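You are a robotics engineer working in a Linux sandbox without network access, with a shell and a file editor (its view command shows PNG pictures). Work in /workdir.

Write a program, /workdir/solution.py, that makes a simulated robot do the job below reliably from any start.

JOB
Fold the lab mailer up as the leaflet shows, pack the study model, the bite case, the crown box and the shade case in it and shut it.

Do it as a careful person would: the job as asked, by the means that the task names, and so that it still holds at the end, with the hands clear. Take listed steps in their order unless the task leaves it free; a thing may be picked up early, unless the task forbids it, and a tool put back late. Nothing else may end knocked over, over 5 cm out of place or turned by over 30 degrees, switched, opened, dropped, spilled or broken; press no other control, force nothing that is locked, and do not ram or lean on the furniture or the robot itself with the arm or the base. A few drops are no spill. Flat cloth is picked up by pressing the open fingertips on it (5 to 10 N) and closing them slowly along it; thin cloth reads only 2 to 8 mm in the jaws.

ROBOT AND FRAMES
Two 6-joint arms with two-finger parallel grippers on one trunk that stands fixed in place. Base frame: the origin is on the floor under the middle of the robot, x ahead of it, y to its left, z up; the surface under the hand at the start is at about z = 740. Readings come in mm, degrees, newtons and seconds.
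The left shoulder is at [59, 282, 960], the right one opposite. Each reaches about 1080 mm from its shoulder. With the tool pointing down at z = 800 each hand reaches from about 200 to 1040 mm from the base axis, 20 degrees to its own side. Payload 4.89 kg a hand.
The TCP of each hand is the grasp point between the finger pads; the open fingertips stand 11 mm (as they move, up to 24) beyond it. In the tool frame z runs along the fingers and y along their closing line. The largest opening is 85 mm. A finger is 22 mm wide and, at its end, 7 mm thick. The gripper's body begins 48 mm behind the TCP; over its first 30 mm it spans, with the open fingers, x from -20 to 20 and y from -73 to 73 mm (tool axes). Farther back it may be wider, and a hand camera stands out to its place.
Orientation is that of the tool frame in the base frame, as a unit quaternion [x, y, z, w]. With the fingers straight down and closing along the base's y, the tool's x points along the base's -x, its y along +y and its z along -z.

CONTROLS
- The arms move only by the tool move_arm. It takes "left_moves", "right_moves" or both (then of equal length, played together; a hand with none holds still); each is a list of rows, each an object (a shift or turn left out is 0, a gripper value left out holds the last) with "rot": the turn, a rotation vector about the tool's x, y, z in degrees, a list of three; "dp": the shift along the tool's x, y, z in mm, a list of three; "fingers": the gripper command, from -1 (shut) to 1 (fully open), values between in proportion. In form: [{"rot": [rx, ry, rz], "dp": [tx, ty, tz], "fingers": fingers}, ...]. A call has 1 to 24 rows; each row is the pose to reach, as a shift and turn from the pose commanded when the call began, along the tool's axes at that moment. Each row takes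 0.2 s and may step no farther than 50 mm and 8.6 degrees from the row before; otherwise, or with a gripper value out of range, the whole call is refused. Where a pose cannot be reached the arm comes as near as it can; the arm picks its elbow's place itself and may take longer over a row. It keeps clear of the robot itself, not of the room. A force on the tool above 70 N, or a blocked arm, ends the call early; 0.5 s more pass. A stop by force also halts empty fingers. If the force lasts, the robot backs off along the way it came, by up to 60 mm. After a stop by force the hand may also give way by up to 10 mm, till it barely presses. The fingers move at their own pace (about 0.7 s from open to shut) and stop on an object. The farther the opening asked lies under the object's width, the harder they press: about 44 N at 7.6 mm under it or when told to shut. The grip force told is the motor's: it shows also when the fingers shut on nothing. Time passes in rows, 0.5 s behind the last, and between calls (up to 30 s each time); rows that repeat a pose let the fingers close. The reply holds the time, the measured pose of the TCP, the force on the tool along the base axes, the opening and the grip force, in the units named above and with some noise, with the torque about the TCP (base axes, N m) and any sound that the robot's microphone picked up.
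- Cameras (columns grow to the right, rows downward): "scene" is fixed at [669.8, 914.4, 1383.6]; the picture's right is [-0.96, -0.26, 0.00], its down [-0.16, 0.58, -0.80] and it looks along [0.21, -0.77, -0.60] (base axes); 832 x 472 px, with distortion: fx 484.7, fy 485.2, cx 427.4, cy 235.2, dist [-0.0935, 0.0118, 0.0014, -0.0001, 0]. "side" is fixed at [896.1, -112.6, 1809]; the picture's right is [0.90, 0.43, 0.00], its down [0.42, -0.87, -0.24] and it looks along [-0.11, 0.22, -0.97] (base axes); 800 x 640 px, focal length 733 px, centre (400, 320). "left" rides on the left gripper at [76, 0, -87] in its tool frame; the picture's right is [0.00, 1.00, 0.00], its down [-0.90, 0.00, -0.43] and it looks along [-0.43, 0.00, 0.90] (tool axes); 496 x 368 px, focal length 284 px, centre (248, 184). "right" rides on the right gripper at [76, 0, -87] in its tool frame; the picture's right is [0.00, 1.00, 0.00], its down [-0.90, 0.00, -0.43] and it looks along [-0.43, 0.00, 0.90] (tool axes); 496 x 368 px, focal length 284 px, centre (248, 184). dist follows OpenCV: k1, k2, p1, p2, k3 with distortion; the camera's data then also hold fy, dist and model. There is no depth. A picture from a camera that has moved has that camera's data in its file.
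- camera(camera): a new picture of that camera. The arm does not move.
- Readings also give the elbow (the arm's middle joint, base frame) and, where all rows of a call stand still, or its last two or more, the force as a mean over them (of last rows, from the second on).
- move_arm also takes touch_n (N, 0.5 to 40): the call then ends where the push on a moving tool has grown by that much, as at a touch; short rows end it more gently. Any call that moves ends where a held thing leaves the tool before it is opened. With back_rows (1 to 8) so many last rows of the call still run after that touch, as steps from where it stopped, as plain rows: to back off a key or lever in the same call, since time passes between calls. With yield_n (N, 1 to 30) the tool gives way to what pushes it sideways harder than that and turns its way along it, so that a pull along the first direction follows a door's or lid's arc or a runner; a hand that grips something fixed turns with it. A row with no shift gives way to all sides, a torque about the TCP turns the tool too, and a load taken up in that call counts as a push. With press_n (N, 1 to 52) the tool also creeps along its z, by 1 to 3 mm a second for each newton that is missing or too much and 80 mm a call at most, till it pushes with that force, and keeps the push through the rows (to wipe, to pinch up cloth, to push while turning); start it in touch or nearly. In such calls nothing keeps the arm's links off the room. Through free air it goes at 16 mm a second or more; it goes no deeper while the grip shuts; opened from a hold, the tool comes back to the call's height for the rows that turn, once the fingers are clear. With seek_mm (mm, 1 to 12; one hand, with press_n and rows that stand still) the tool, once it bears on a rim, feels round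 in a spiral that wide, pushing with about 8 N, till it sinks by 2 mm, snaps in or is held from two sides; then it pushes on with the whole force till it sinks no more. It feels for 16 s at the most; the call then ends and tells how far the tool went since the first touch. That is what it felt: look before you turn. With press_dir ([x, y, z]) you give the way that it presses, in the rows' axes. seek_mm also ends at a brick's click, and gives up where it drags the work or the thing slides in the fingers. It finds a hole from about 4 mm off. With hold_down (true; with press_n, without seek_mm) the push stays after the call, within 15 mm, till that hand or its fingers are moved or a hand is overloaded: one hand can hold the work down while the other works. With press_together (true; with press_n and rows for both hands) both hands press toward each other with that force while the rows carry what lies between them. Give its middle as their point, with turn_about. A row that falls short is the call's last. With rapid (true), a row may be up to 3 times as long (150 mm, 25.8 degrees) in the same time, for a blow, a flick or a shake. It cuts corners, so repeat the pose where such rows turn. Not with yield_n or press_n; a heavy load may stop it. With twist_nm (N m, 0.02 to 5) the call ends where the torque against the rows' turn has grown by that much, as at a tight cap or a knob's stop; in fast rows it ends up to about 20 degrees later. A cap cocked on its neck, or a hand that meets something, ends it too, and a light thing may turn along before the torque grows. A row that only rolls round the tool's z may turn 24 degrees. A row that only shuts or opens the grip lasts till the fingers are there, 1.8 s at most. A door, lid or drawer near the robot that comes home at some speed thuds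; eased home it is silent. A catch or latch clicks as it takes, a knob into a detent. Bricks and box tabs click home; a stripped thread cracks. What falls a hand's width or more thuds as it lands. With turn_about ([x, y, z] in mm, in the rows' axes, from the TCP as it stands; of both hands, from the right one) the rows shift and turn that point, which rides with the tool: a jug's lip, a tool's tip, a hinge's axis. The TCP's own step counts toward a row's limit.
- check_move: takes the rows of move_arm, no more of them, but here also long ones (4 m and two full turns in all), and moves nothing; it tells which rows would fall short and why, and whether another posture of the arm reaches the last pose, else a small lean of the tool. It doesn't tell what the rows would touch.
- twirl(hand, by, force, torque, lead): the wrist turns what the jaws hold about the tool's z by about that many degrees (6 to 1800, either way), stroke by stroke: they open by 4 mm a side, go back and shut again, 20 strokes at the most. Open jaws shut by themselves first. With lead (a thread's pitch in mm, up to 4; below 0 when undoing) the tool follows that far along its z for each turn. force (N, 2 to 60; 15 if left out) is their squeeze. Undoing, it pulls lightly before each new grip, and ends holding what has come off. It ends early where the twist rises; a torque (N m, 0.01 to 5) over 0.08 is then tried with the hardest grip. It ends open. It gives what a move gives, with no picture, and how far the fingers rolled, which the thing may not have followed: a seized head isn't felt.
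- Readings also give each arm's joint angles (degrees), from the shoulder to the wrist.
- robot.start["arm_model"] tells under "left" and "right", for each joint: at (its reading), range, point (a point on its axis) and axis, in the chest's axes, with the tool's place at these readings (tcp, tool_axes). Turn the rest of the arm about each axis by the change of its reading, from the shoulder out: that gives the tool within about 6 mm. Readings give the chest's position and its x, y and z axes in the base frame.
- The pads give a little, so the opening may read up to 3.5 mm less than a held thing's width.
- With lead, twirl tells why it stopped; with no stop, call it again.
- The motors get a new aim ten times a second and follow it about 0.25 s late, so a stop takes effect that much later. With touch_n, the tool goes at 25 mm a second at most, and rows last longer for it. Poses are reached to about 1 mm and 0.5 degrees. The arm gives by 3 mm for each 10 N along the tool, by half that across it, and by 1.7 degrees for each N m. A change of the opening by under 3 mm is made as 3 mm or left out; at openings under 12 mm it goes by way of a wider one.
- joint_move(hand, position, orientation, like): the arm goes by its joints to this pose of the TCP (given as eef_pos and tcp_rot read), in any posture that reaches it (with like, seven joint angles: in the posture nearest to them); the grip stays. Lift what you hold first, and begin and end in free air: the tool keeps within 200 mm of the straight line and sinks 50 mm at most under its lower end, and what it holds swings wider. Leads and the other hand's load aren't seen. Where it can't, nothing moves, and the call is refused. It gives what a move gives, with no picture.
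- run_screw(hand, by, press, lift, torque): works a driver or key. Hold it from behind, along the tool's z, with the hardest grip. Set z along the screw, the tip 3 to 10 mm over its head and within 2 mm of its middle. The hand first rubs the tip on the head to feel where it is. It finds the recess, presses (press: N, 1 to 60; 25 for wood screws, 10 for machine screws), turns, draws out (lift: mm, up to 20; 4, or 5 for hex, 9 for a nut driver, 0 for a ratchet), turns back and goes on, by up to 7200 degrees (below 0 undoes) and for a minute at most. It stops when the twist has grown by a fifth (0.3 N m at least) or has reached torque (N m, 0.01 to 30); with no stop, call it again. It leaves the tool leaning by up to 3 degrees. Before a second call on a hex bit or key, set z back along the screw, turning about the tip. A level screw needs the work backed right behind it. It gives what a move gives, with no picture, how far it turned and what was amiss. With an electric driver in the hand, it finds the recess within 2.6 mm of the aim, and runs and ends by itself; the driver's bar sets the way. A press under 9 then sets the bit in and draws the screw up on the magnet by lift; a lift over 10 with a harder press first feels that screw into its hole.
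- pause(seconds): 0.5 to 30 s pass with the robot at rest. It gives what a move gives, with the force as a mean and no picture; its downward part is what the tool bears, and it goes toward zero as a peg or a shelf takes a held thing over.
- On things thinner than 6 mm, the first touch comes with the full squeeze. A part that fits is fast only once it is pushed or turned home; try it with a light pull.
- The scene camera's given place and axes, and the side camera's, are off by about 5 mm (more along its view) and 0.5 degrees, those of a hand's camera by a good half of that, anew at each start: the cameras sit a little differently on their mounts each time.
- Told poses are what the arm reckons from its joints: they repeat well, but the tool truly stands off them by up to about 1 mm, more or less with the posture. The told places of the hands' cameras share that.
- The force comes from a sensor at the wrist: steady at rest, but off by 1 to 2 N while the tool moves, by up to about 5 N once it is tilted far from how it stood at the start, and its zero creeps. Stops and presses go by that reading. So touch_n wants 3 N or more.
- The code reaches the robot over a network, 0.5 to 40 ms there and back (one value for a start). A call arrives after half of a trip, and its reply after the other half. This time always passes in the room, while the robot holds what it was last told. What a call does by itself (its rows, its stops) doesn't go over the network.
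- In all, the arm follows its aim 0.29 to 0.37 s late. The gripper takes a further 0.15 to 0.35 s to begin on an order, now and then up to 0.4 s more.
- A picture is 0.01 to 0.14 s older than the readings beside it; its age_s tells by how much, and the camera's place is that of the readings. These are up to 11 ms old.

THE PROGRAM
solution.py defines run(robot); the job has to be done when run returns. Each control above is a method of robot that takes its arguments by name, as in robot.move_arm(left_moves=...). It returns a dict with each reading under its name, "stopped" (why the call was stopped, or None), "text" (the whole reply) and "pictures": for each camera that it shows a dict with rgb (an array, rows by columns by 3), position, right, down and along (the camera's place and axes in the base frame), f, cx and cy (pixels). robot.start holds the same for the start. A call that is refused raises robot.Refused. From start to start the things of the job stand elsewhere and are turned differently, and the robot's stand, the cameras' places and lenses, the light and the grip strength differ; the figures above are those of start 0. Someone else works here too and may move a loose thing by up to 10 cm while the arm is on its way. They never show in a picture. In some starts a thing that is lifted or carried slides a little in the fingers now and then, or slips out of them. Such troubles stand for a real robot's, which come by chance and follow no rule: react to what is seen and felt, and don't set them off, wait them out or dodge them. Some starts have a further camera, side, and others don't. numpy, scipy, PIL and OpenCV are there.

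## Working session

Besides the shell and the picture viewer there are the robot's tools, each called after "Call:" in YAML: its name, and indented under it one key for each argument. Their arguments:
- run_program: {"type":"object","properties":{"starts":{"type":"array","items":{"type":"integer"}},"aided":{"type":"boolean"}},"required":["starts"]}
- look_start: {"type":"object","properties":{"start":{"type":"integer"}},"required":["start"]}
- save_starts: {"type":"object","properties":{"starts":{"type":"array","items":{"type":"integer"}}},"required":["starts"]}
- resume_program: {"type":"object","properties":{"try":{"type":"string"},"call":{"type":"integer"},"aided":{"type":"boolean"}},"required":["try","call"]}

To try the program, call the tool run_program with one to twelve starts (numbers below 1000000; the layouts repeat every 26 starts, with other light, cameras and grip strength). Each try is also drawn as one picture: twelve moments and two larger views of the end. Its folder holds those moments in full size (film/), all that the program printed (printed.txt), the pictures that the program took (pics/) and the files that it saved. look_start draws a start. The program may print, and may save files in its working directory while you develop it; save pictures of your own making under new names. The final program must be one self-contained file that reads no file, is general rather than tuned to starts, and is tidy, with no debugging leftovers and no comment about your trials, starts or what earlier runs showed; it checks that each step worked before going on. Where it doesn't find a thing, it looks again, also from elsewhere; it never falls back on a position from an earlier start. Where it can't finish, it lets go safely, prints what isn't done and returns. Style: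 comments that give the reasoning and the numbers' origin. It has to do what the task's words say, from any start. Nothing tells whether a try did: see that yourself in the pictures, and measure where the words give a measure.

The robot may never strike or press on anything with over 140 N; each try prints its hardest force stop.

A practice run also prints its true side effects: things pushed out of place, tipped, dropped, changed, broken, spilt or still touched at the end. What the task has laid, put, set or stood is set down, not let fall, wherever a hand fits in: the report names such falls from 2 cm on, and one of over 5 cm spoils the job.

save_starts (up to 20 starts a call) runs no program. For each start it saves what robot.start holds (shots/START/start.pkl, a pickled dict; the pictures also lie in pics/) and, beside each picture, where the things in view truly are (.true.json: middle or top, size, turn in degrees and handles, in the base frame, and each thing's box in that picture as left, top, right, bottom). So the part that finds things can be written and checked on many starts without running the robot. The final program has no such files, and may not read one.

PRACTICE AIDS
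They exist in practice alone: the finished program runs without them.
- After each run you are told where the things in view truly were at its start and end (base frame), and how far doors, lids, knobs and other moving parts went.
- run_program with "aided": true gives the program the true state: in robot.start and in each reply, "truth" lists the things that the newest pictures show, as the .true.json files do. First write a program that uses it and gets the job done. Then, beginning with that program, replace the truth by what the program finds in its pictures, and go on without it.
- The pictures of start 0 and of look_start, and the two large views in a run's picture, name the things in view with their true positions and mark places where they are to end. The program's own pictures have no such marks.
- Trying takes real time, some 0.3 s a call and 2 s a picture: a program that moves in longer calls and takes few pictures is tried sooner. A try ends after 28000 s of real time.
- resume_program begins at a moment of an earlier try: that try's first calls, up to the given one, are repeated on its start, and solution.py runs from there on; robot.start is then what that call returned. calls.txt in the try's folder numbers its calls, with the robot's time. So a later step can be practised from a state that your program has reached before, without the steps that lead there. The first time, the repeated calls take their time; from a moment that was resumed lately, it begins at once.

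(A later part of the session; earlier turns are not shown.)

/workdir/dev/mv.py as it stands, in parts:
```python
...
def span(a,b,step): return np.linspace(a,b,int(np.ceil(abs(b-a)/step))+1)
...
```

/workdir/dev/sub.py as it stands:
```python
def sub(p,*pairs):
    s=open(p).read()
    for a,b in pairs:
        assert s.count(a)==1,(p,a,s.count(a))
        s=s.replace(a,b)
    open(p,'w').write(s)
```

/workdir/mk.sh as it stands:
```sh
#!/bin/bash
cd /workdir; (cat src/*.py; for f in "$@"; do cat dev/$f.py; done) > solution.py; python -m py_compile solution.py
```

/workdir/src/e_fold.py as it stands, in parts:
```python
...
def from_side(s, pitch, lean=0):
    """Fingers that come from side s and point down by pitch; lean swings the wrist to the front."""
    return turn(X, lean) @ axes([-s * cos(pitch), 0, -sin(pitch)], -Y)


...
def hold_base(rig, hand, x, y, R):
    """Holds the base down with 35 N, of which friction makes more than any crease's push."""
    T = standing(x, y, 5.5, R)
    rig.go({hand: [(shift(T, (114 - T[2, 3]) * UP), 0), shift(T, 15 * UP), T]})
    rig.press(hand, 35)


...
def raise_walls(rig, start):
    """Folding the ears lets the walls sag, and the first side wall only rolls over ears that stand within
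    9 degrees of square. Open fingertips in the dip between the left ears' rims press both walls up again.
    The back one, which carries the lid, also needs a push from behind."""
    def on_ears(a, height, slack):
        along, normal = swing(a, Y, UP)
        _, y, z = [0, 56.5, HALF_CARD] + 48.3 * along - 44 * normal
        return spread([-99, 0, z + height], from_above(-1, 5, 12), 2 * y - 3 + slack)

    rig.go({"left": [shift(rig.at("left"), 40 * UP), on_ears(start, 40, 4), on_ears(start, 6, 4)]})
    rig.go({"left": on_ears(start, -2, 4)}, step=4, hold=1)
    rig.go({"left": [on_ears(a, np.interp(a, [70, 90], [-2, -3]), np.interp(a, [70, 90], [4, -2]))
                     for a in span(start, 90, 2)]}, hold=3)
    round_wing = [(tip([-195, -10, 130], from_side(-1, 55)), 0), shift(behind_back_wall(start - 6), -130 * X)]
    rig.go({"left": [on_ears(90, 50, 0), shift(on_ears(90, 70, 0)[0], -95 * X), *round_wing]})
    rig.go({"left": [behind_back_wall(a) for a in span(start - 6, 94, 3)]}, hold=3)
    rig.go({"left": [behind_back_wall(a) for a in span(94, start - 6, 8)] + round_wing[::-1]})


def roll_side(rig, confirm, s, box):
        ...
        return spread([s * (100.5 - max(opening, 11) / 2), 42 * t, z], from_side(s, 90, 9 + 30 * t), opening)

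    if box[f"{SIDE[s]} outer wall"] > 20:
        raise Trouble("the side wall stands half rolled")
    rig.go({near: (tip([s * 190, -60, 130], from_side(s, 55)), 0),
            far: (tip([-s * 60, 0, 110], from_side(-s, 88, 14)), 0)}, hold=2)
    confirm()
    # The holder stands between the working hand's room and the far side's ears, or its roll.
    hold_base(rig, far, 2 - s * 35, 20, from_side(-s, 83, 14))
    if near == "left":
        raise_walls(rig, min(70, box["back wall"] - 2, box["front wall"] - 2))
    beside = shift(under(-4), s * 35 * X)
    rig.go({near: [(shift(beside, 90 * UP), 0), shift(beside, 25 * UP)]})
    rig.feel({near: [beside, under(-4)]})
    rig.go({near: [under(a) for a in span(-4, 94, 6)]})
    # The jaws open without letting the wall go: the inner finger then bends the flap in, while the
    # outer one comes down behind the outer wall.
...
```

```bash
cd /workdir && cat src/b_see.py; cat dev/dbg.py
```

```text
# -------------------------------------------------------------------- seeing

class Camera:
    """What is learnt about a hand camera: how it sits off its told place, and its white."""

    def __init__(self):
        self.error = np.zeros(6)
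        self.white = None


class Picture:
    def __init__(self, shot, camera, tool, opening):
        self.camera, self.tool = camera, tool
        self.told = pose(shot["position"], np.stack([shot["right"], shot["down"], shot["along"]], 1))
        self.f = shot["f"]
        self.centre = np.array([shot["cx"], shot["cy"]]) - 0.5
        self.raw = cv2.GaussianBlur(shot["rgb"].astype("f4"), (0, 0), 0.7)
        self.maps = {}
        # The hand's own fingers, from pad to knuckle to body, with a margin for the camera's error.
        self.free = np.ones(self.raw.shape[:2], "u1")
        y, z = opening / 2, reach(opening)
        finger = [(13, y - 2, z + 2), (13, y + 10, z + 2), (13, y - 2, z - 38), (17, y + 30, z - 44),
                  (20, 73, -60), (20, y - 12, -48)]
        for s in (1, -1):
            corners = self.project(apply(tool, [(i * a, s * b, c) for a, b, c in finger for i in (1, -1)]))
            cv2.fillConvexPoly(self.free, cv2.convexHull(corners.astype("i4")), 0)
        self.free = cv2.erode(self.free, np.ones((7, 7)), borderValue=0)

    @property
    def rgb(self):
        """Colours on a scale where the flat card is (1, 1, 1)."""
        white = self.camera.white
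        return self.raw / np.float32(np.percentile(self.raw, 95) if white is None else white)

    @property
    def frame(self):
        return self.told @ pose(self.camera.error[:3], turn(self.camera.error[3:], 1))

    def project(self, points):
        T = self.frame
        q = (points - T[:3, 3]) @ T[:3, :3]
        return self.f * q[..., :2] / np.maximum(q[..., 2:], 1) + self.centre

    def onto_level(self, pixel, z):
        T = self.frame
        ray = T[:3, :3] @ [*(pixel - self.centre), self.f]
        return T[:3, 3] + ray * (z - T[2, 3]) / ray[2]

    def shows(self, pixels):
        return sample(self.free, pixels, 0) > 0

    def unlike(self, colour):
        """How far each pixel lies from a colour in the plane of hue and saturation, which shade leaves alone."""
        if colour not in self.maps:
            rgb, (hue, low, high) = self.rgb, colour
            chroma = rgb @ np.exp(1j * np.radians(np.array([0, 120, 240]) - hue)) / (rgb.max(2) + 0.04)
            self.maps[colour] = abs(chroma - np.clip(chroma.real, low, high)).astype("f4")
        return self.maps[colour]


def sample(image, pixels, outside=None):
    """The image's values at (column, row) positions."""
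    grid = pixels.reshape(len(pixels), -1, 2).astype("f4")
    border = cv2.BORDER_REPLICATE if outside is None else cv2.BORDER_CONSTANT
    values = cv2.remap(image, grid, None, cv2.INTER_LINEAR, borderMode=border, borderValue=outside or 0)
    return values.reshape(pixels.shape[:-1] + image.shape[2:])


def each(frames, points):
    return np.einsum("nij,nj->ni", frames[:, :3, :3], points)


class CardView:
    """The mailer's rims that a picture should show in a given state, and how they look there.

    Faces that look up are lit and end in a step down in red. Upright faces are about as dark as
    the table, but their cut edge is a line of brown and black flutes: a valley in blue.
    """

    def __init__(self, picture, state):
        self.picture, self.image = picture, picture.rgb
        frames, eye = panel_frames(state), picture.frame[:3, 3]
        T, is_cut = frames[RIM_PANEL], RIM_CREASE < 0
        place, out, face = each(T, RIM_PLACE) + T[:, :3, 3], each(T, RIM_NORMAL), T[:, :3, 2]
        sight = unit(eye - place)
        facing = (face * sight).sum(1)
        lit = (np.sign(facing) * face[:, 2] > 0.6) & (abs(facing) > 0.25)
        # A lit face makes no step at its cut edge where more card lies behind it.
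        lit &= ~is_cut | ~behind_card(frames, eye, eye + 2 * (place + 5 * out - eye))
        # A lit face is followed along its own rim, a cut edge along its middle. The outside of a
        # crease stands half a card beyond its axis.
        offset = HALF_CARD * ((np.sign(facing) * lit)[:, None] * UP + ~is_cut[:, None] * RIM_NORMAL)
        place += each(T, offset)
        pixel = picture.project(place)
        run = picture.project(place + np.cross(out, face)) - pixel
        across = unit(run[:, ::-1] * (1, -1) + 1e-9)
        across *= np.sign(((picture.project(place + out) - pixel) * across).sum(1, keepdims=True))
        band = 2 * HALF_CARD * abs(((picture.project(place + face) - pixel) * across).sum(1))
        bend = np.array([state[name] for name in PANELS])[RIM_CREASE]
        use = np.where(lit, is_cut | (bend > 60) & (facing < 0), is_cut & ((out * sight).sum(1) > 0) & (band > 1.2))
        use &= picture.shows(pixel) & (np.linalg.norm(run, axis=1) > 0.25) & ~behind_card(frames, eye, place)
        self.panel, self.local, self.lit = RIM_PANEL[use], (RIM_PLACE + offset)[use], lit[use]
        self.across, self.run, self.band = across[use], run[use], band[use]

    def pixels(self, state):
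        T = panel_frames(state)[self.panel]
        return self.picture.project(each(T, self.local) + T[:, :3, 3])

    def contrast(self, pixels):
        """How much the picture looks like each mark's rim at these positions (marks x offsets x 2)."""
        gap = (np.where(self.lit, 0, self.band / 2) + 1.3)[:, None, None] * self.across[:, None]
        # Three samples along the rim even out the flutes, which are about 8 mm apart.
        inner, middle, outer = (sum(sample(self.image, pixels + k * gap + j * self.run[:, None]) / 3
                                    for j in (-2.7, 0, 2.7)) for k in (-1, 0, 1))
        red, blue = np.array([inner, middle, outer])[..., 0], np.array([inner, middle, outer])[..., 2]
        warmth = (red - blue) / (red + 0.1)

        def dip(c):
            return 0.75 * np.minimum(c[0], c[2]) + 0.25 * np.maximum(c[0], c[2]) - c[1]

        return np.where(self.lit[:, None], np.maximum((red[0] - red[2]) / (red[0] + 0.2), (warmth[0] - warmth[2]) / 2),
                        np.maximum(dip(blue) / (dip(blue) + blue[1] + 0.2), dip(-warmth)))


CLEAR_RIM = 0.08


def find_rims(view, state, radius):
    """Per mark: its pixel, how far across it the rim is found, and how clearly (0 to 1)."""
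    pixels = view.pixels(state)
    if not len(pixels):
        return pixels, np.zeros(0), np.zeros(0)
    offsets = np.arange(-radius - 0.5, radius + 0.6, 0.5)
    c = view.contrast(pixels[:, None] + offsets[:, None] * view.across[:, None])
    peak = (c[:, 1:-1] >= c[:, :-2]) & (c[:, 1:-1] > c[:, 2:])
    merit = peak * np.minimum(c[:, 1:-1], 3 * CLEAR_RIM) / (1 + (offsets[1:-1] / radius) ** 2)
    row, k = np.arange(len(c)), merit.argmax(1) + 1
    before, top, after = c[row, k - 1], c[row, k], c[row, k + 1]
    fine = np.clip(0.25 * (after - before) / np.maximum(2 * top - before - after, 1e-6), -0.25, 0.25)
    return pixels, offsets[k] + fine, peak[row, k - 1] * np.clip(top / CLEAR_RIM - 0.4, 0, 1)


def fit(View, pictures, state, doubt, radii=(8, 5, 3, 2, 2), calibrate=False, parts=None):
    """Refines the entries of state that doubt names (with their likely errors) until the model's
    rims lie on the pictures'. With calibrate, the cameras' errors are refined along with them."""
    state = dict(state)
    unknown = [(state, key, state[key], doubt[key]) for key in doubt]
    if calibrate:
        # The mounts are off by about 3 mm, more along the view, and by 0.3 degrees.
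        for camera in {picture.camera for picture in pictures}:
            unknown += [(camera.error, k, 0, s) for k, s in enumerate((4, 4, 8, 0.5, 0.5, 0.5))]
    for radius in radii:
        rows = [np.diag([1 / s for _, _, _, s in unknown])]
        misses = [np.array([(first - store[key]) / s for store, key, first, s in unknown])]
        for picture in pictures:
            view = View(picture, state)
            pixels, offset, clear = find_rims(view, state, radius)
            if parts is not None:
                clear *= np.isin(view.panel, parts)
            slopes = []
            for store, key, _, _ in unknown:
                store[key] += 0.01
                slopes.append(((view.pixels(state) - pixels) * view.across).sum(1) / 0.01)
                store[key] -= 0.01
            rows.append(np.transpose(slopes) * clear[:, None])
            misses.append(offset * clear)
        A, b, step = np.concatenate(rows), np.concatenate(misses), np.zeros(len(unknown))
        # Least squares, reweighted so that marks that caught a wrong edge drop out.
        for scale in np.geomspace(radius, max(0.6, radius / 4), 6):
            weight = 1 / (1 + ((b - A @ step) / scale) ** 2)
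            weight[:len(unknown)] = 1
            step = np.linalg.lstsq(A * weight[:, None], b * weight, rcond=None)[0]
        for (store, key, _, _), change in zip(unknown, step):
            store[key] += change
    return state


def agreement(View, pictures, state, radius=1.5):
    """Per mark in view: its part, and how well the pictures confirm it (0 to 1)."""
    views = [View(picture, state) for picture in pictures]
    return (np.concatenate([view.panel for view in views]),
            np.concatenate([find_rims(view, state, radius)[2] for view in views]))


POSE = ("x", "y", "yaw")


def place_of(state):
    return np.array([state[key] for key in POSE])


def same_place(a, b):
    return np.hypot(a["x"] - b["x"], a["y"] - b["y"]) < 4


def plan_grid(step, z, x=(420, 1250), y=(-520, 720)):
    """Points at height z all over the table, indexed [y, x]."""
    xs, ys = np.meshgrid(np.arange(*x, step), np.arange(*y, step))
    return np.dstack([xs, ys, np.full(xs.shape, z)])


def plan(pictures, feature, grid):
    """The mean of a feature over the pictures that show each point of a grid, else NaN."""
    total, count = np.zeros((2, *grid.shape[:2]))
    for picture in pictures:
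        pixels = picture.project(grid)
        seen = picture.shows(pixels)
        total += seen * sample(feature(picture), pixels)
        count += seen
    return np.where(count > 0, total / np.maximum(count, 1), np.nan)


def search_card(pictures, state, parts=range(len(PANELS))):
    """The mailer's likeliest place anywhere on the table, by the rims of those parts that still lie
    flat, or else by the tops of the rolled walls."""
    frames = panel_frames({**state, "x": 0, "y": 0, "yaw": 0})[RIM_PANEL]
    place, out = each(frames, RIM_PLACE) + frames[:, :3, 3], each(frames, RIM_NORMAL)
    use = (RIM_CREASE < 0) & (place[:, 2] < TABLE + 3) & (frames[:, 2, 2] > 0.9) & np.isin(RIM_PANEL, parts)
    if use.sum() < 20:
        use = np.isin(RIM_PANEL, [NUMBER[f"{side} wall top"] for side in HANDS]) & (frames[:, 2, 2] < -0.9)
    if not use.any():
        return state
    step = 3
    grid = plan_grid(step, place[use, 2].mean() + HALF_CARD)
    slopes = 0
    for picture in pictures:
        slope = np.nan_to_num(np.gradient(cv2.GaussianBlur(plan([picture], lambda p: p.rgb[..., 0], grid), (5, 5), 1)))
        slopes = slopes + slope[::-1] / (np.hypot(*slope) + 0.03)
    spectra = np.fft.rfft2([cv2.GaussianBlur(s / np.maximum(1, np.hypot(*slopes)), (0, 0), 1.2) for s in slopes], (420, 280))
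    found = []
    # With the lid up, these rims look the same from either end, so the last known yaw decides.
    for yaw in state["yaw"] + (np.arange(-180, 180, 2) if state["back wall"] < 20 else np.arange(-60, 61, 2)):
        R = turn(UP, yaw)
        column, row, _ = np.round(place[use] @ R.T / step).astype(int).T
        stencil = np.zeros((2, 420, 280))
        stencil[:, row, column] = -(out[use] @ R.T).T[:2]
        match = np.fft.irfft2((spectra * np.fft.rfft2(stencil).conj()).sum(0))[:grid.shape[0], :grid.shape[1]]
        found.append((match.max(), *grid.reshape(-1, 3)[match.argmax(), :2], yaw))
    return {**state, **dict(zip(POSE, max(found)[1:]))}


def learn_white(pictures, state):
    """The flat blank is the white that all colours are measured against."""
    spots = apply(lying(place_of(state)), [(x, y, 0) for x in range(-80, 81, 20) for y in range(-100, 261, 20)])
    for camera in {picture.camera for picture in pictures}:
        seen = [(p, p.project(spots)) for p in pictures if p.camera is camera]
        camera.white = np.percentile(np.concatenate([sample(p.raw, at)[p.shows(at)] for p, at in seen]), 70, axis=0)


def find_edge(pictures):
    """x of the table's front edge, where the blue top gives way to the floor; None if not seen.

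    From in front of the edge its blue face would pass for the top, so only looks from above count.
    """
    grid = plan_grid(1, TABLE, (450, 750), (-200, 600))[::4]
    steps = []
    for picture in pictures:
        blue = plan([picture], lambda p: (p.rgb[..., 2] - p.rgb[..., 0]) / (p.rgb[..., 2] + 0.1), grid)
        step = np.full(blue.shape, np.nan)
        step[:, 2:-2] = blue[:, 4:] - blue[:, :-4]
        steps.append(np.where(grid[..., 0] < picture.frame[0, 3], step, np.nan))
    steps = np.concatenate(steps).T
    rise = np.array([np.nanmedian(s) if np.isfinite(s).sum() > 40 else 0 for s in steps])
    return grid[0, rise.argmax(), 0] if rise.max() > 0.06 else None


YELLOW = (49, 0.4, 0.9)


def find_tray(pictures):
    """The tray's middle, yaw and half sizes, or None if it isn't wholly in view."""
    step = 2
    grid = plan_grid(step, TABLE + 8, y=(-480, 720))
    yellow = (plan(pictures, lambda p: p.unlike(YELLOW), grid) < 0.09).astype("u1")
    outlines, _ = cv2.findContours(yellow, cv2.RETR_EXTERNAL, cv2.CHAIN_APPROX_SIMPLE)
    if not outlines:
        return None
    middle, size, yaw = cv2.minAreaRect(max(outlines, key=lambda o: cv2.contourArea(cv2.convexHull(o))))
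    if min(size) * step < 135:
        return None
    return np.array([*(grid[0, 0, :2] + step * np.array(middle)), yaw, *(step * np.array(size) / 2)])


class ThingView:
    """The outline that a picture should show of a thing: its colour ends there."""

    def __init__(self, picture, state):
        thing = THINGS[state["name"]]
        self.picture, self.image = picture, picture.unlike(thing.colour)
        corners = picture.project(apply(self.frame(state), thing.shape)).astype("f4")
        hull = cv2.convexHull(corners, returnPoints=False)[:, 0]
        hull = np.append(hull, hull[0])
        way = np.append(0, np.linalg.norm(np.diff(corners[hull], axis=0), axis=1).cumsum())
        self.local = np.transpose([np.interp(np.arange(60) * way[-1] / 60, way, c) for c in thing.shape[hull].T])
        pixel = picture.project(apply(self.frame(state), self.local))
        across = unit((np.roll(pixel, 1, 0) - np.roll(pixel, -1, 0))[:, ::-1] * (1, -1) + 1e-9)
        across *= np.sign(((pixel - pixel.mean(0)) * across).sum(1, keepdims=True))
        use = picture.shows(pixel)
        use &= ~behind_card(panel_frames(state["box"]), picture.frame[:3, 3], apply(self.frame(state), self.local))
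        self.local, self.across, self.panel = self.local[use], across[use], np.zeros(use.sum(), int)

    @staticmethod
    def frame(state):
        return lying(place_of(state), state["z"])

    def pixels(self, state):
        """Blur spreads a colour over the outline by a pixel or so; swell allows for that."""
        return self.picture.project(apply(self.frame(state), self.local)) + state["swell"] * self.across

    def contrast(self, pixels):
        gap = 1.5 * self.across[:, None]
        inner, outer = sample(self.image, pixels - gap), sample(self.image, pixels + gap)
        return outer - inner - np.maximum(0, inner - 0.25)


def score(View, pictures, state, radius=1.5):
    """The share of a model's marks that the pictures confirm; few marks in view count against it."""
    return (lambda clear: clear.sum() / (len(clear) + 5))(agreement(View, pictures, state, radius)[1])


def search_thing(pictures, name, z, edge, box):
    """The best match for a thing that stands at height z anywhere on the table, with its score."""
    thing, step = THINGS[name], 2
    grid = plan_grid(step, z + thing.shape[:, 2].mean(), (edge, edge + 500), (-520, 620))
    like = np.nan_to_num(np.clip(1.3 - plan(pictures, lambda p: p.unlike(thing.colour), grid) / 0.1, 0, 1))
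    # A blob of the thing's size that stands out from its surroundings.
    radius = np.sqrt(thing.size[0] * thing.size[1]) / 2 / step
    blob = cv2.GaussianBlur(like, (0, 0), 0.7 * radius) - 0.7 * cv2.GaussianBlur(like, (0, 0), 1.6 * radius)
    best = (0, None)
    for _ in range(3):
        row, column = np.unravel_index(blob.argmax(), blob.shape)
        if blob[row, column] < 0.06 or best[0] > 0.8:
            break
        cv2.circle(blob, (column, row), int(2 * radius), 0, -1)
        for yaw in range(0, thing.period, 30):
            state = dict(box=box, name=name, x=grid[row, column, 0], y=grid[row, column, 1], z=z, yaw=yaw, swell=0)
            state = fit(ThingView, pictures, state, dict(x=10, y=10, yaw=40, swell=0.4), (8, 6, 5, 4, 3, 2))
            best = max(best, (score(ThingView, pictures, state, 2), state), key=lambda pair: pair[0])
    return best


def family(name):
    """Indices of a panel and of all that hang on it."""
    names = [name]
    for other, (parent, *_) in PANELS.items():
        names += [other] * (parent in names)
    return [NUMBER[n] for n in names]


def sweep(pictures, state, name, angles):
    """The angle of one crease at which its panels fit the pictures best."""
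    def merit(angle):
        panel, clear = agreement(CardView, pictures, {**state, name: angle}, 2)
        return (clear[np.isin(panel, family(name))] - 0.3).sum()

    return {**state, name: max(angles, key=merit)}


def measure_mailer(pictures, state, worked, search):
    """The mailer's place from the panels that were left alone, then the angles of the creases that
    were worked, from the base outward. With search, the place in state is not trusted."""
    steady = [i for i in NUMBER.values() if not any(i in family(name) for name in worked)]
    if search:
        state = search_card(pictures, state, steady)
    state = fit(CardView, pictures, state, dict(x=10, y=10, yaw=4), (14, 10) * search + (8, 5, 3, 2), parts=steady)
    for name in worked:
        # The back wall carries the lid, whose end moves by 4 mm a degree.
        state = sweep(pictures, state, name, range(0, 125, 1 if name == "back wall" else 2))
    doubt = {name: 4 if name in worked else 0.7 for name in PANELS if state[name] > 20}
    return fit(CardView, pictures, state, {"x": 1, "y": 1, "yaw": 0.5, "lid": 1, **doubt}, (3, 2, 2))


# ---------------- development wrapper
import pickle, sys, traceback
np.set_printoptions(precision=1, suppress=True, linewidth=200)
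TRUTH, LOG, NCALL, JOB, OUT, PICS = {}, [], [0], [], [], []
def _ab(n): return ''.join(w[0] for w in n.split()).upper() if ' ' in n else n
def tplace(n='lab mailer'):
    m = TRUTH.get(n)
    return None if m is None else np.array([*m['centre'][:2], m['yaw']], float)
def tline():
    if 'lab mailer' not in TRUTH: return ''
    return f"{tplace()} " + ' '.join(f"{_ab(n[11:])}={t['now']:.0f}" for n, t in sorted(TRUTH.items()) if abs(t.get('now', 0)) > 2.5)
class Spy:
    def __init__(s, robot): s.r = robot; s.Refused = robot.Refused; s.start = robot.start; s.take(robot.start); s.out = open('trace.txt', 'w'); OUT.append(s.out)
    def take(s, rep):
        t = rep.get('truth') or []
        for x in (t.get('things', t) if isinstance(t, dict) else t): TRUTH[x['name']] = x
    def __getattr__(s, name):
        def call(**k):
            NCALL[0] += 1; before = {n: tplace(n) for n in [*THINGS, 'lab mailer', 'yellow job tray']}
            rep = getattr(s.r, name)(**k); s.take(rep)
            f = sys._getframe(1)
            while f.f_code.co_name in ('play', 'go', 'feel', 'press', 'wait', 'picture', 'look', 'spy_picture'): f = f.f_back
            extra = [l[:160] for l in rep.get('text', '').split('\n') if l and not re.match(r'(time|left|right|chest|stopped|truth|taken)', l) or 'out of reach' in l]
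            if rep.get('stopped') and 'as much as' not in rep['stopped']: extra.append(rep['stopped'][:130])
            if extra: note(f'* [{NCALL[0]}] {f.f_code.co_name}:{f.f_lineno}', extra)
            if 'left_force' in rep:
                print(f"[{NCALL[0]}] t={rep['time']:.0f} {f.f_code.co_name}:{f.f_lineno}", 'touch' if rep.get('stopped') else '', tline(), '| F', np.array(rep['left_force']), np.array(rep['right_force']), 'w', rep['left_grip_width'], rep['right_grip_width'], rep['right_grasp_force'],
                      *[f"{_ab(n)}{np.array(TRUTH[n]['centre'])}/{TRUTH[n].get('tilt')}" for n in THINGS if before[n] is not None and abs(before[n] - tplace(n)).max() > .9], 'tcp', np.array(rep['right_eef_pos']), file=s.out, flush=True)
            s.t = rep.get('time', 0)
            return rep
        return call
def spy_picture(self, hand):
    shot = self.robot.camera(camera=hand)["pictures"][hand]; f = sys._getframe(1)
    while f.f_code.co_name in ('look', '<listcomp>'): f = f.f_back
    LOG.append(dict(tag=f.f_code.co_name, name=f.f_locals.get('name') or (f.f_locals.get('seen') or {}).get('name'), worked=list(f.f_locals.get('worked', ())), n=NCALL[0], hand=hand, shot={**shot, 'rgb': cv2.imencode('.png', shot['rgb'])[1]}, tool=self.measured(hand), w=self.width(hand), truth=dict(TRUTH), box=dict(JOB[0].box)))
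    PICS[:] = PICS[-1:] + [Picture(shot, self.cameras[hand], self.measured(hand), self.width(hand))]
    return PICS[-1]
Rig.picture = spy_picture
_init, _survey, _find, _run, _study, _confirm, _slid = Job.__init__, Job.survey, Job.find, run, Job.study_table, Job.confirm, has_slid
def note(*a): print(*a, file=OUT[0], flush=True)
def init(s, robot): _init(s, robot); JOB.append(s)
def survey(s, worked=(), hand='left'):
    n = len(LOG); p = _survey(s, worked, hand); t = tplace()
    note(f"* [{NCALL[0]}] survey x{len(LOG) - n} q={score(CardView, [p], s.box):.2f}", place_of(s.box), 'err', '' if t is None else wrap(place_of(s.box) - t),
          ' '.join(f"{_ab(k)}={s.box[k]:.0f}/{TRUTH.get('lab mailer ' + k, {}).get('now', -1):.0f}" for k in worked))
    return p
def find(s, name, first):
    n = len(LOG); seen = _find(s, name, first); t = tplace(name)
    note(f"* [{NCALL[0]}] find x{len(LOG) - n} {name}", place_of(seen), seen['z'], 'box', apply(np.linalg.inv(lying(place_of(s.box))), (seen['x'], seen['y'], TABLE))[:2], 'err', '' if t is None else wrap(place_of(seen) - t, THINGS[name].period))
    return seen
def study(s):
    _study(s); note('* table', place_of(s.box), tplace(), 'edge', s.edge, 'tray', s.tray, *[c.error for c in s.rig.cameras.values()])
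def confirm(s, seen=None):
    try: _confirm(s, seen)
    finally: note(f"* [{NCALL[0]}] confirm {sys._getframe(1).f_code.co_name} q={score(ThingView, PICS[-1:], seen, 4) if seen else score(CardView, PICS[-2:], s.box, 4):.2f}")
Job.__init__, Job.survey, Job.find, Job.study_table, Job.confirm = init, survey, find, study, confirm
def run(robot):
    try: _run(Spy(robot))
    except Exception: traceback.print_exc(file=sys.stdout)
    finally:
        j = JOB[0]; note('* end', tline())
        pickle.dump(dict(log=LOG, cams={h: (c.error, c.white) for h, c in j.rig.cameras.items()}, edge=j.edge, tray=j.tray), open('log.pkl', 'wb'))
```

```bash
cd /workdir && ls dev runs | tr '\n' ' '; echo; cat dev/t8.py; echo ------; cat dev/t9.py
```

```text
dev: crutch.py dbg.py e1.py e2.py e3.py e4.py e5.py e6.py e7.py e8.py e9.py f1.py f1_ok.py f2.py f2_ok.py f3.py flt.sh h.py kin.py lib.py lm.py mv.py o2.py o3.py ortho.py p1.py p2.py replica.py sub.py t0.py t1.py t2.py t3.py t4.py t5.py t6.py t7.py t8.py t9.py tp.py v1.py v2.py v3.py v4.py v5.py v6.py v7.py v8.py vl.py vt.py x1.py x2.py x3.py x4.py x5.py x6.py x7.py  runs: 003_start3 004_start23 005_start23 006_start23 007_start23 008_start23 009_start23 010_start23 011_start23 012_start23 013_start23 014_start23 015_start23 016_start23 017_start23 018_start23 019_start23 020_start23 021_start23 022_start23 023_start23 024_start23 025_start23 026_start23 027_start23 028_start23 029_start23 030_start23 031_start23 032_start23 033_start23 034_start23 035_start23 036_start17 036_start21 036_start24 036_start6 037_start23 038_start23 039_start23 040_start12 040_start20 040_start3 041_start100 041_start101 041_start102 041_start103 041_start104 041_start105 042_start102 042_start103 042_start104 042_start106 042_start107 042_start108 
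# final code on the replica, vision replaced by truth
import sys,glob,traceback; sys.path.insert(0,'/workdir/dev')
import replica
for f in sorted(glob.glob('/workdir/src/*.py')): exec(compile(open(f).read(),f,'exec'))
np.set_printoptions(precision=1,suppress=True,linewidth=200)
e=int(sys.argv[1]); P0=[float(v) for v in sys.argv[2:5]] if len(sys.argv)>4 else [e+35,260,-90]
its={'study model':([789,-324,753],[58,52,26],-22),'bite case':([868,-357,752],[56,44,24],-22),'crown box':([816,-250,750],[36,36,20],-22),'shade case':([896,-287,749],[56,26,18],-22)}
sim=replica.Sim(lying(P0),e,items=its); sim.shot=lambda *a,**k:0
_m=sim.move_arm
def mv(**k):
    n=len(sim.latched); r=_m(**k)
    if len(sim.latched)>n: r['text']='heard: click, click'
    return r
sim.move_arm=mv
def tr(): return {t['name']:t for t in sim.reply()['truth']}
def tbox():
    t=tr(); m=t['lab mailer']; return dict(FLAT,x=m['centre'][0],y=m['centre'][1],yaw=m['yaw'],**{n:t['lab mailer '+n]['now'] for n in PANELS if n!='base'})
Rig.picture=lambda s,h:None
search_card=lambda *a:tbox(); fit=lambda V,p,s,*a,**k:s; score=lambda *a:1; learn_white=lambda *a:0
find_edge=lambda p:e; find_tray=lambda p:np.array([842,-305,-22,85,75.])
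has_slid=lambda *a:False
def measure_mailer(*a): sim.report('survey'); return tbox()
def search_thing(p,n,z,*k):
    m=tr()[n]; return 1,dict(name=n,x=m['centre'][0],y=m['centre'][1],z=z,yaw=m['yaw'],swell=0)
_w=Rig.wait; Rig.wait=lambda s,t:_w(s,min(t,6))
run(sim); sim.report('end')
------
# final code on the replica, vision replaced by truth
import sys,glob,traceback; sys.path.insert(0,'/workdir/dev')
import replica
for f in sorted(glob.glob('/workdir/src/*.py')): exec(compile(open(f).read(),f,'exec'))
np.set_printoptions(precision=1,suppress=True,linewidth=200)
e=int(sys.argv[1]); P0=[float(v) for v in sys.argv[2:5]] if len(sys.argv)>4 else [e+17,260,-90]
its={'study model':([789,-324,753],[58,52,26],-22),'bite case':([868,-357,752],[56,44,24],-22),'crown box':([816,-250,750],[36,36,20],-22),'shade case':([896,-287,749],[56,26,18],-22)}
sim=replica.Sim(lying(P0),e,items=its); sim.shot=lambda *a,**k:0
_m=sim.move_arm
def mv(**k):
    n=len(sim.latched); r=_m(**k)
    if len(sim.latched)>n: r['text']='heard: click, click'
    return r
sim.move_arm=mv
def tr(): return {t['name']:t for t in sim.reply()['truth']}
def tbox():
    t=tr(); m=t['lab mailer']; return dict(FLAT,x=m['centre'][0],y=m['centre'][1],yaw=m['yaw'],**{n:t['lab mailer '+n]['now'] for n in PANELS if n!='base'})
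Rig.picture=lambda s,h:None
search_card=lambda *a:tbox(); fit=lambda V,p,s,*a,**k:s; score=lambda *a:1; learn_white=lambda *a:0
find_edge=lambda p:e; find_tray=lambda p:np.array([842,-305,-22,85,75.])
has_slid=lambda *a:False
def measure_mailer(*a): sim.report('survey'); return tbox()
def search_thing(p,n,z,*k):
    m=tr()[n]; return 1,dict(name=n,x=m['centre'][0],y=m['centre'][1],z=z,yaw=m['yaw'],swell=0)
_w=Rig.wait; Rig.wait=lambda s,t:_w(s,min(t,6))

sim.preset(front_wall=(89,142),back_wall=(89,142),ear=(90,162),outer_wall=(90,100),wall_top=(91,100),inner_wall=(88,100))
_s=Job.steps; Job.steps=lambda s:_s(s)[4:]
_i=Job.__init__
def init(s,r): _i(s,r); s.box=tbox(); s.edge=e; s.tray=find_tray(0)
Job.__init__=init
run(sim); sim.report('end'); print({n:apply(np.linalg.inv(lying(place_of(tbox()))),tr()[n]['centre']) for n in its})
```

```bash
cd /workdir && python - <<'E'
import sys; sys.path.insert(0,'dev')
from sub import sub
sub('src/e_fold.py',("hold_base(rig, far, 2 - s * 35, 20, from_side(-s, 83, 14))","hold_base(rig, far, 2 - s * 35, 20, from_side(-s, 83, 17))"),
("span(start - 6, 94, 3)","span(start - 6, 93, 3)"),("span(94, start - 6, 8)","span(93, start - 6, 8)"))
E
timeout 560 python dev/t8.py 590 2>&1 | cut -c1-260 | tail -40
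```

```text
== survey t=52 [617.  264.6 741.5] yaw -89.8 BW=77/139 lid=-0/9 LBE=-1/11 RBE=-2/13
     touch: R pad > front wall 1, L backing > tuck flap 4, R pad > base 42, L pad > tuck flap 2, L pad > lid 27, R housing > lid 3, L pad > back wall 22
== survey t=83 [617.5 265.1 741.5] yaw -90.0 FW=80/138 BW=77/139 lid=-0/9 LFE=-0/9 LBE=-1/11 RFE=-0/9 RBE=-2/13
     touch: L pad > base 26, R pad > front wall 30, L backing > base 7
     WARN: L cam/R hand 9, L hand/R hand 9
== survey t=98 [606.9 260.1 741.5] yaw -89.9 FW=80/138 BW=77/139 lid=-0/9 LFE=-0/9 LBE=-1/11 RFE=-0/9 RBE=-2/13
     touch: R pad > front wall 12
== survey t=132 [607.6 260.5 741.5] yaw -88.8 FW=80/138 BW=77/139 lid=-0/9 LFE=-0/9 LBE=-1/11 RFE=91/160 RBE=91/162
     touch: L pad > base 40, R pad > R back ear 3, R backing > R back ear 3, R pad > R front ear 3, R backing > R front ear 3
== survey t=167 [608.6 260.  741.5] yaw -90.4 FW=80/138 BW=77/139 lid=-0/9 LFE=91/161 LBE=91/162 RFE=91/160 RBE=91/162
     touch: R pad > base 40, L pad > L back ear 3, L backing > L back ear 2, L pad > L front ear 3, L backing > L front ear 3
Looking again: the side wall's tabs have not caught.
== survey t=250 [612.7 197.6 741.5] yaw -90.1 FW=80/138 BW=77/139 lid=-0/9 LFE=93/168 LBE=94/164 LOW=78/143 LWT=-4/16 LIW=-0/11 RFE=91/160 RBE=91/162
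     touch: R pad > base 56, L pad > L front ear 19, L pad > L back ear 7, L pad > tuck flap 1, L pad > lid 1, L backing > L inner wall 18, L pad > L inner wall 15, R driver > L inner wall 4, R coupler > L inner wall 11, L pad > L wall top 11, L pad > L outer 
== survey t=266 [607.  259.9 741.6] yaw -90.1 FW=80/138 BW=77/139 lid=-0/9 LFE=93/168 LBE=94/164 LOW=78/143 LWT=-4/16 LIW=-0/11 RFE=91/160 RBE=91/162
     touch: R pad > front wall 18
Looking again: the side wall stands half rolled.
== survey t=270 [607.  259.9 741.6] yaw -90.1 FW=80/138 BW=77/139 lid=-0/9 LFE=93/168 LBE=94/164 LOW=78/143 LWT=-4/16 LIW=-0/11 RFE=91/160 RBE=91/162
Looking again: the side wall stands half rolled.
== survey t=274 [607.  259.9 741.6] yaw -90.1 FW=80/138 BW=77/139 lid=-0/9 LFE=93/168 LBE=94/164 LOW=78/143 LWT=-4/16 LIW=-0/11 RFE=91/160 RBE=91/162
Looking again: the side wall stands half rolled.
== survey t=279 [607.  259.9 741.6] yaw -90.1 FW=80/138 BW=77/139 lid=-0/9 LFE=93/168 LBE=94/164 LOW=78/143 LWT=-4/16 LIW=-0/11 RFE=91/160 RBE=91/162
Giving up: the card does not stay folded. Not done: raise and roll the side walls; pack the study model; pack the bite case; pack the shade case; pack the crown box; fold the lid's wings and tuck flap; shut the lid.
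== end t=280 [607.  259.9 741.6] yaw -90.1 FW=80/138 BW=77/139 lid=-0/9 LFE=93/168 LBE=94/164 LOW=78/143 LWT=-4/16 LIW=-0/11 RFE=91/160 RBE=91/162
```

```bash
cd /workdir && timeout 560 python dev/t8.py 590 2>&1 | grep -A2 "t=250" | tail -2; ./mk.sh dbg
```

```text
     touch: R pad > base 56, L pad > L front ear 19, L pad > L back ear 7, L pad > tuck flap 1, L pad > lid 1, L backing > L inner wall 18, L pad > L inner wall 15, R driver > L inner wall 4, R coupler > L inner wall 11, L pad > L wall top 11, L pad > L outer wall 46, L backing > L outer wall 47, L coupler > L inner wall 16, L coupler > L wall top 12, L camera > front wall 17, L pad > table 33, L coupler > L outer wall 8, L knuckle > L inner wall 1, L link > L inner wall 1
== survey t=266 [607.  259.9 741.6] yaw -90.1 FW=80/138 BW=77/139 lid=-0/9 LFE=93/168 LBE=94/164 LOW=78/143 LWT=-4/16 LIW=-0/11 RFE=91/160 RBE=91/162
```

Call:
run_program:
  starts: [109,110,111,112,113,114,115,116,117,118,119,120]

```text
start 109: the program ran to its end; ended at 508 s after 242 calls; force stops 1, the hardest at 70 N; side effects: none; picture: runs/043_start109/film.png
truly, at the start (base frame, mm): lab mailer middle [797.0, 173.0, 741.0], turned 40.0 degrees; study model middle [697.0, -172.0, 759.0], turned -29.0 degrees; lab mailer inside top [795.0, 176.0, 743.0], turned 40.0 degrees; bite case middle [771.0, -215.0, 758.0], turned -29.0 degrees; crown box middle [734.0, -102.0, 756.0], turned -29.0 degrees; shade case middle [809.0, -149.0, 755.0], turned -29.0 degrees; lab mailer left lid wing middle [602.0, 234.0, 741.0], turned to 0.0 degrees (shut 90.0, open 0.0); yellow job tray middle [750.0, -164.0, 745.0], turned -29.0 degrees; lab mailer left back ear middle [651.0, 161.0, 741.0], turned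 to 0.0 degrees (shut 90.0, open 0.0); lab mailer lid middle [686.0, 305.0, 741.0], turned to -0.0 degrees (shut 90.0, open 0.0); lab mailer tuck flap middle [633.0, 367.0, 741.0], turned to -0.0 degrees (shut 90.0, open 0.0); lab mailer back wall middle [741.0, 240.0, 741.0], turned to -0.0 degrees (shut 90.0, open 0.0); lab mailer left outer wall middle [699.0, 90.0, 741.0], turned to -0.0 degrees (shut 90.0, open 0.0); lab mailer left wall top middle [673.0, 68.0, 741.0], turned to 0.0 degrees (shut 90.0, open 0.0); lab mailer left inner wall middle [648.0, 46.0, 741.0], turned to 0.0 degrees (shut 90.0, open 0.0); lab mailer right lid wing middle [769.0, 376.0, 741.0], turned to 0.0 degrees (shut 90.0, open 0.0)
truly, at the end (base frame, mm): lab mailer middle [711.0, 178.0, 741.0], turned -90.0 degrees; study model middle [697.0, -172.0, 759.0], turned -29.0 degrees; lab mailer inside top [715.0, 178.0, 743.0], turned -90.0 degrees; bite case middle [771.0, -215.0, 758.0], turned -29.0 degrees; crown box middle [734.0, -102.0, 756.0], turned -29.0 degrees; shade case middle [809.0, -149.0, 755.0], turned -29.0 degrees; lab mailer left lid wing middle [771.0, 287.0, 858.0], turned to 0.0 degrees (shut 90.0, open 0.0); lab mailer right lid wing middle [772.0, 68.0, 858.0], turned to 0.1 degrees (shut 90.0, open 0.0); lab mailer left wall top middle [711.0, 273.0, 803.0], turned to 87.3 degrees (shut 90.0, open 0.0); lab mailer right wall top middle [712.0, 82.0, 803.0], turned to 78.5 degrees (shut 90.0, open 0.0); lab mailer left front ear middle [678.0, 272.0, 772.0], turned to 89.5 degrees (shut 90.0, open 0.0); lab mailer right front ear middle [679.0, 82.0, 772.0], turned to 89.5 degrees (shut 90.0, open 0.0); lab mailer left outer wall middle [711.0, 276.0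, 772.0], turned to 89.5 degrees (shut 90.0, open 0.0); lab mailer right outer wall middle [712.0, 79.0, 772.0], turned to 89.6 degrees (shut 90.0, open 0.0); lab mailer left inner wall middle [711.0, 269.0, 773.0], turned to 92.0 degrees (shut 90.0, open 0.0); lab mailer right inner wall middle [712.0, 86.0, 774.0], turned to 100.7 degrees (shut 90.0, open 0.0)
truly, parts that move: lab mailer left lid wing turns from 90 (shut) to 0 (open) degrees: 0 at the start, 0 to 0 on the way, 0 at the end; lab mailer left back ear turns from 90 (shut) to 0 (open) degrees: 0 at the start, -14.4 to 161.7 on the way, 89.5 at the end; lab mailer lid turns from 90 (shut) to 0 (open) degrees: -0 at the start, -6 to 5.1 on the way, 0.7 at the end; lab mailer tuck flap turns from 90 (shut) to 0 (open) degrees: -0 at the start, -0 to 1.2 on the way, 1.1 at the end; lab mailer back wall turns from 90 (shut) to 0 (open) degrees: -0 at the start, -0.2 to 141.8 on the way, 87.9 at the end; lab mailer left outer wall turns from 90 (shut) to 0 (open) degrees: -0 at the start, -0.2 to 91.1 on the way, 89.5 at the end; lab mailer left wall top turns from 90 (shut) to 0 (open) degrees: 0 at the start, 0 to 92.8 on the way, 87.3 at the end; lab mailer left inner wall turns from 90 (shut) to 0 (open) degrees: 0 at the start, 0 to 110.6 on the way, 92 at the end
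Looking again: the mailer may have been moved.
Looking again: the arm stopped in row 6 (left hand): the force on the tool passed its limit at 70 N (the readings are from after the stop); the commanded pose is now the measured one.
Looking again: the study model may have been moved.
Giving up: the mailer is nowhere to be seen as it should be. Not done: pack the study model; pack the bite case; pack the shade case; pack the crown box; fold the lid's wings and tuck flap; shut the lid.

start 110: the program ran to its end; ended at 798 s after 396 calls; force stops 0; side effects: none; picture: runs/043_start110/film.png
truly, at the start (base frame, mm): lab mailer middle [867.0, 160.0, 741.0], turned 38.0 degrees; study model middle [780.0, -164.0, 759.0], turned -167.0 degrees; lab mailer inside top [864.0, 163.0, 743.0], turned 38.0 degrees; bite case middle [696.0, -182.0, 758.0], turned -167.0 degrees; crown box middle [800.0, -240.0, 756.0], turned -167.0 degrees; shade case middle [714.0, -256.0, 755.0], turned -167.0 degrees; yellow job tray middle [747.0, -205.0, 745.0], turned -167.0 degrees; lab mailer left lid wing middle [674.0, 228.0, 741.0], turned to 0.0 degrees (shut 90.0, open 0.0); lab mailer left back ear middle [720.0, 153.0, 741.0], turned to 0.0 degrees (shut 90.0, open 0.0); lab mailer left inner wall middle [713.0, 38.0, 741.0], turned to 0.0 degrees (shut 90.0, open 0.0); lab mailer left wall top middle [739.0, 59.0, 741.0], turned to 0.0 degrees (shut 90.0, open 0.0); lab mailer left outer wall middle [765.0, 80.0, 741.0], turned to -0.0 degrees (shut 90.0, open 0.0); lab mailer lid middle [760.0, 295.0, 741.0], turned to -0.0 degrees (shut 90.0, open 0.0); lab mailer tuck flap middle [710.0, 360.0, 741.0], turned to -0.0 degrees (shut 90.0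, open 0.0); lab mailer back wall middle [813.0, 228.0, 741.0], turned to -0.0 degrees (shut 90.0, open 0.0); lab mailer left front ear middle [825.0, 18.0, 741.0], turned to -0.0 degrees (shut 90.0, open 0.0)
truly, at the end (base frame, mm): lab mailer middle [713.0, 175.0, 741.0], turned -90.0 degrees; study model middle [735.0, 208.0, 756.0], turned 90.0 degrees; lab mailer inside top [717.0, 175.0, 743.0], turned -90.0 degrees; bite case middle [741.0, 135.0, 755.0], turned 91.0 degrees; crown box middle [692.0, 135.0, 753.0], turned 179.0 degrees; shade case middle [684.0, 205.0, 752.0], turned 90.0 degrees; lab mailer right wall top middle [712.0, 79.0, 803.0], turned to 82.9 degrees (shut 90.0, open 0.0); lab mailer left wall top middle [713.0, 270.0, 802.0], turned to 92.6 degrees (shut 90.0, open 0.0); lab mailer right front ear middle [680.0, 80.0, 771.0], turned to 89.5 degrees (shut 90.0, open 0.0); lab mailer left front ear middle [681.0, 270.0, 771.0], turned to 89.5 degrees (shut 90.0, open 0.0); lab mailer right outer wall middle [712.0, 76.0, 772.0], turned to 89.6 degrees (shut 90.0, open 0.0); lab mailer left outer wall middle [713.0, 273.0, 772.0], turned to 89.6 degrees (shut 90.0, open 0.0); lab mailer right inner wall middle [712.0, 83.0, 773.0], turned to 96.4 degrees (shut 90.0, open 0.0); lab mailer left inner wall middle [713.0, 266.0, 772.0], turned to 86.7 degrees (shut 90.0, open 0.0); lab mailer right lid wing middle [713.0, 93.0, 778.0], turned to 103.3 degrees (shut 90.0, open 0.0); lab mailer left lid wing middle [713.0, 257.0, 778.0], turned to 102.4 degrees (shut 90.0, open 0.0)
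truly, parts that move: lab mailer left lid wing turns from 90 (shut) to 0 (open) degrees: 0 at the start, 0 to 172 on the way, 102.4 at the end; lab mailer left back ear turns from 90 (shut) to 0 (open) degrees: 0 at the start, -15 to 162.9 on the way, 89.5 at the end; lab mailer left inner wall turns from 90 (shut) to 0 (open) degrees: 0 at the start, 0 to 108.4 on the way, 86.7 at the end; lab mailer left wall top turns from 90 (shut) to 0 (open) degrees: 0 at the start, 0 to 93.5 on the way, 92.6 at the end; lab mailer left outer wall turns from 90 (shut) to 0 (open) degrees: -0 at the start, -0.4 to 91.1 on the way, 89.6 at the end; lab mailer lid turns from 90 (shut) to 0 (open) degrees: -0 at the start, -6.6 to 91.2 on the way, 91.2 at the end; lab mailer tuck flap turns from 90 (shut) to 0 (open) degrees: -0 at the start, -0 to 115.4 on the way, 88.4 at the end; lab mailer back wall turns from 90 (shut) to 0 (open) degrees: -0 at the start, -0.4 to 142.1 on the way, 91.2 at the end
Looking again: the shade case may have been moved.
The mailer is folded, packed and shut.

start 111: the program ran to its end; ended at 762 s after 381 calls; force stops 0; side effects: none; picture: runs/043_start111/film.png
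truly, at the start (base frame, mm): lab mailer middle [847.0, 263.0, 741.0], turned 55.0 degrees; study model middle [858.0, -142.0, 759.0], turned 138.0 degrees; lab mailer inside top [844.0, 265.0, 743.0], turned 55.0 degrees; bite case middle [795.0, -84.0, 758.0], turned 138.0 degrees; crown box middle [806.0, -202.0, 756.0], turned 138.0 degrees; shade case middle [744.0, -140.0, 755.0], turned 138.0 degrees; lab mailer left lid wing middle [642.0, 272.0, 741.0], turned to 0.0 degrees (shut 90.0, open 0.0); lab mailer left back ear middle [708.0, 214.0, 741.0], turned to 0.0 degrees (shut 90.0, open 0.0); lab mailer left inner wall middle [734.0, 102.0, 741.0], turned to 0.0 degrees (shut 90.0, open 0.0); lab mailer left wall top middle [753.0, 129.0, 741.0], turned to 0.0 degrees (shut 90.0, open 0.0); lab mailer lid middle [706.0, 362.0, 741.0], turned to -0.0 degrees (shut 90.0, open 0.0); lab mailer left outer wall middle [773.0, 157.0, 741.0], turned to -0.0 degrees (shut 90.0, open 0.0); lab mailer tuck flap middle [639.0, 408.0, 741.0], turned to -0.0 degrees (shut 90.0, open 0.0); lab mailer back wall middle [775.0, 313.0, 741.0], turned to -0.0 degrees (shut 90.0, open 0.0); lab mailer left front ear middle [848.0, 115.0, 741.0], turned to -0.0 degrees (shut 90.0, open 0.0); lab mailer right lid wing middle [768.0, 452.0, 741.0], turned to 0.0 degrees (shut 90.0, open 0.0)
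truly, at the end (base frame, mm): lab mailer middle [665.0, 173.0, 741.0], turned -89.0 degrees; study model middle [686.0, 210.0, 756.0], turned 93.0 degrees; lab mailer inside top [669.0, 173.0, 743.0], turned -89.0 degrees; bite case middle [691.0, 136.0, 755.0], turned 91.0 degrees; crown box middle [645.0, 135.0, 753.0], turned 91.0 degrees; shade case middle [638.0, 204.0, 752.0], turned 91.0 degrees; lab mailer left wall top middle [664.0, 268.0, 803.0], turned to 88.3 degrees (shut 90.0, open 0.0); lab mailer right wall top middle [666.0, 78.0, 803.0], turned to 84.7 degrees (shut 90.0, open 0.0); lab mailer left front ear middle [632.0, 268.0, 771.0], turned to 89.5 degrees (shut 90.0, open 0.0); lab mailer right front ear middle [634.0, 78.0, 771.0], turned to 89.5 degrees (shut 90.0, open 0.0); lab mailer left outer wall middle [664.0, 272.0, 772.0], turned to 89.5 degrees (shut 90.0, open 0.0); lab mailer right outer wall middle [666.0, 75.0, 772.0], turned to 89.6 degrees (shut 90.0, open 0.0); lab mailer left inner wall middle [664.0, 264.0, 773.0], turned to 91.0 degrees (shut 90.0, open 0.0); lab mailer left lid wing middle [664.0, 255.0, 779.0], turned to 102.5 degrees (shut 90.0, open 0.0); lab mailer right inner wall middle [666.0, 82.0, 773.0], turned to 94.6 degrees (shut 90.0, open 0.0); lab mailer right lid wing middle [666.0, 91.0, 779.0], turned to 103.3 degrees (shut 90.0, open 0.0)
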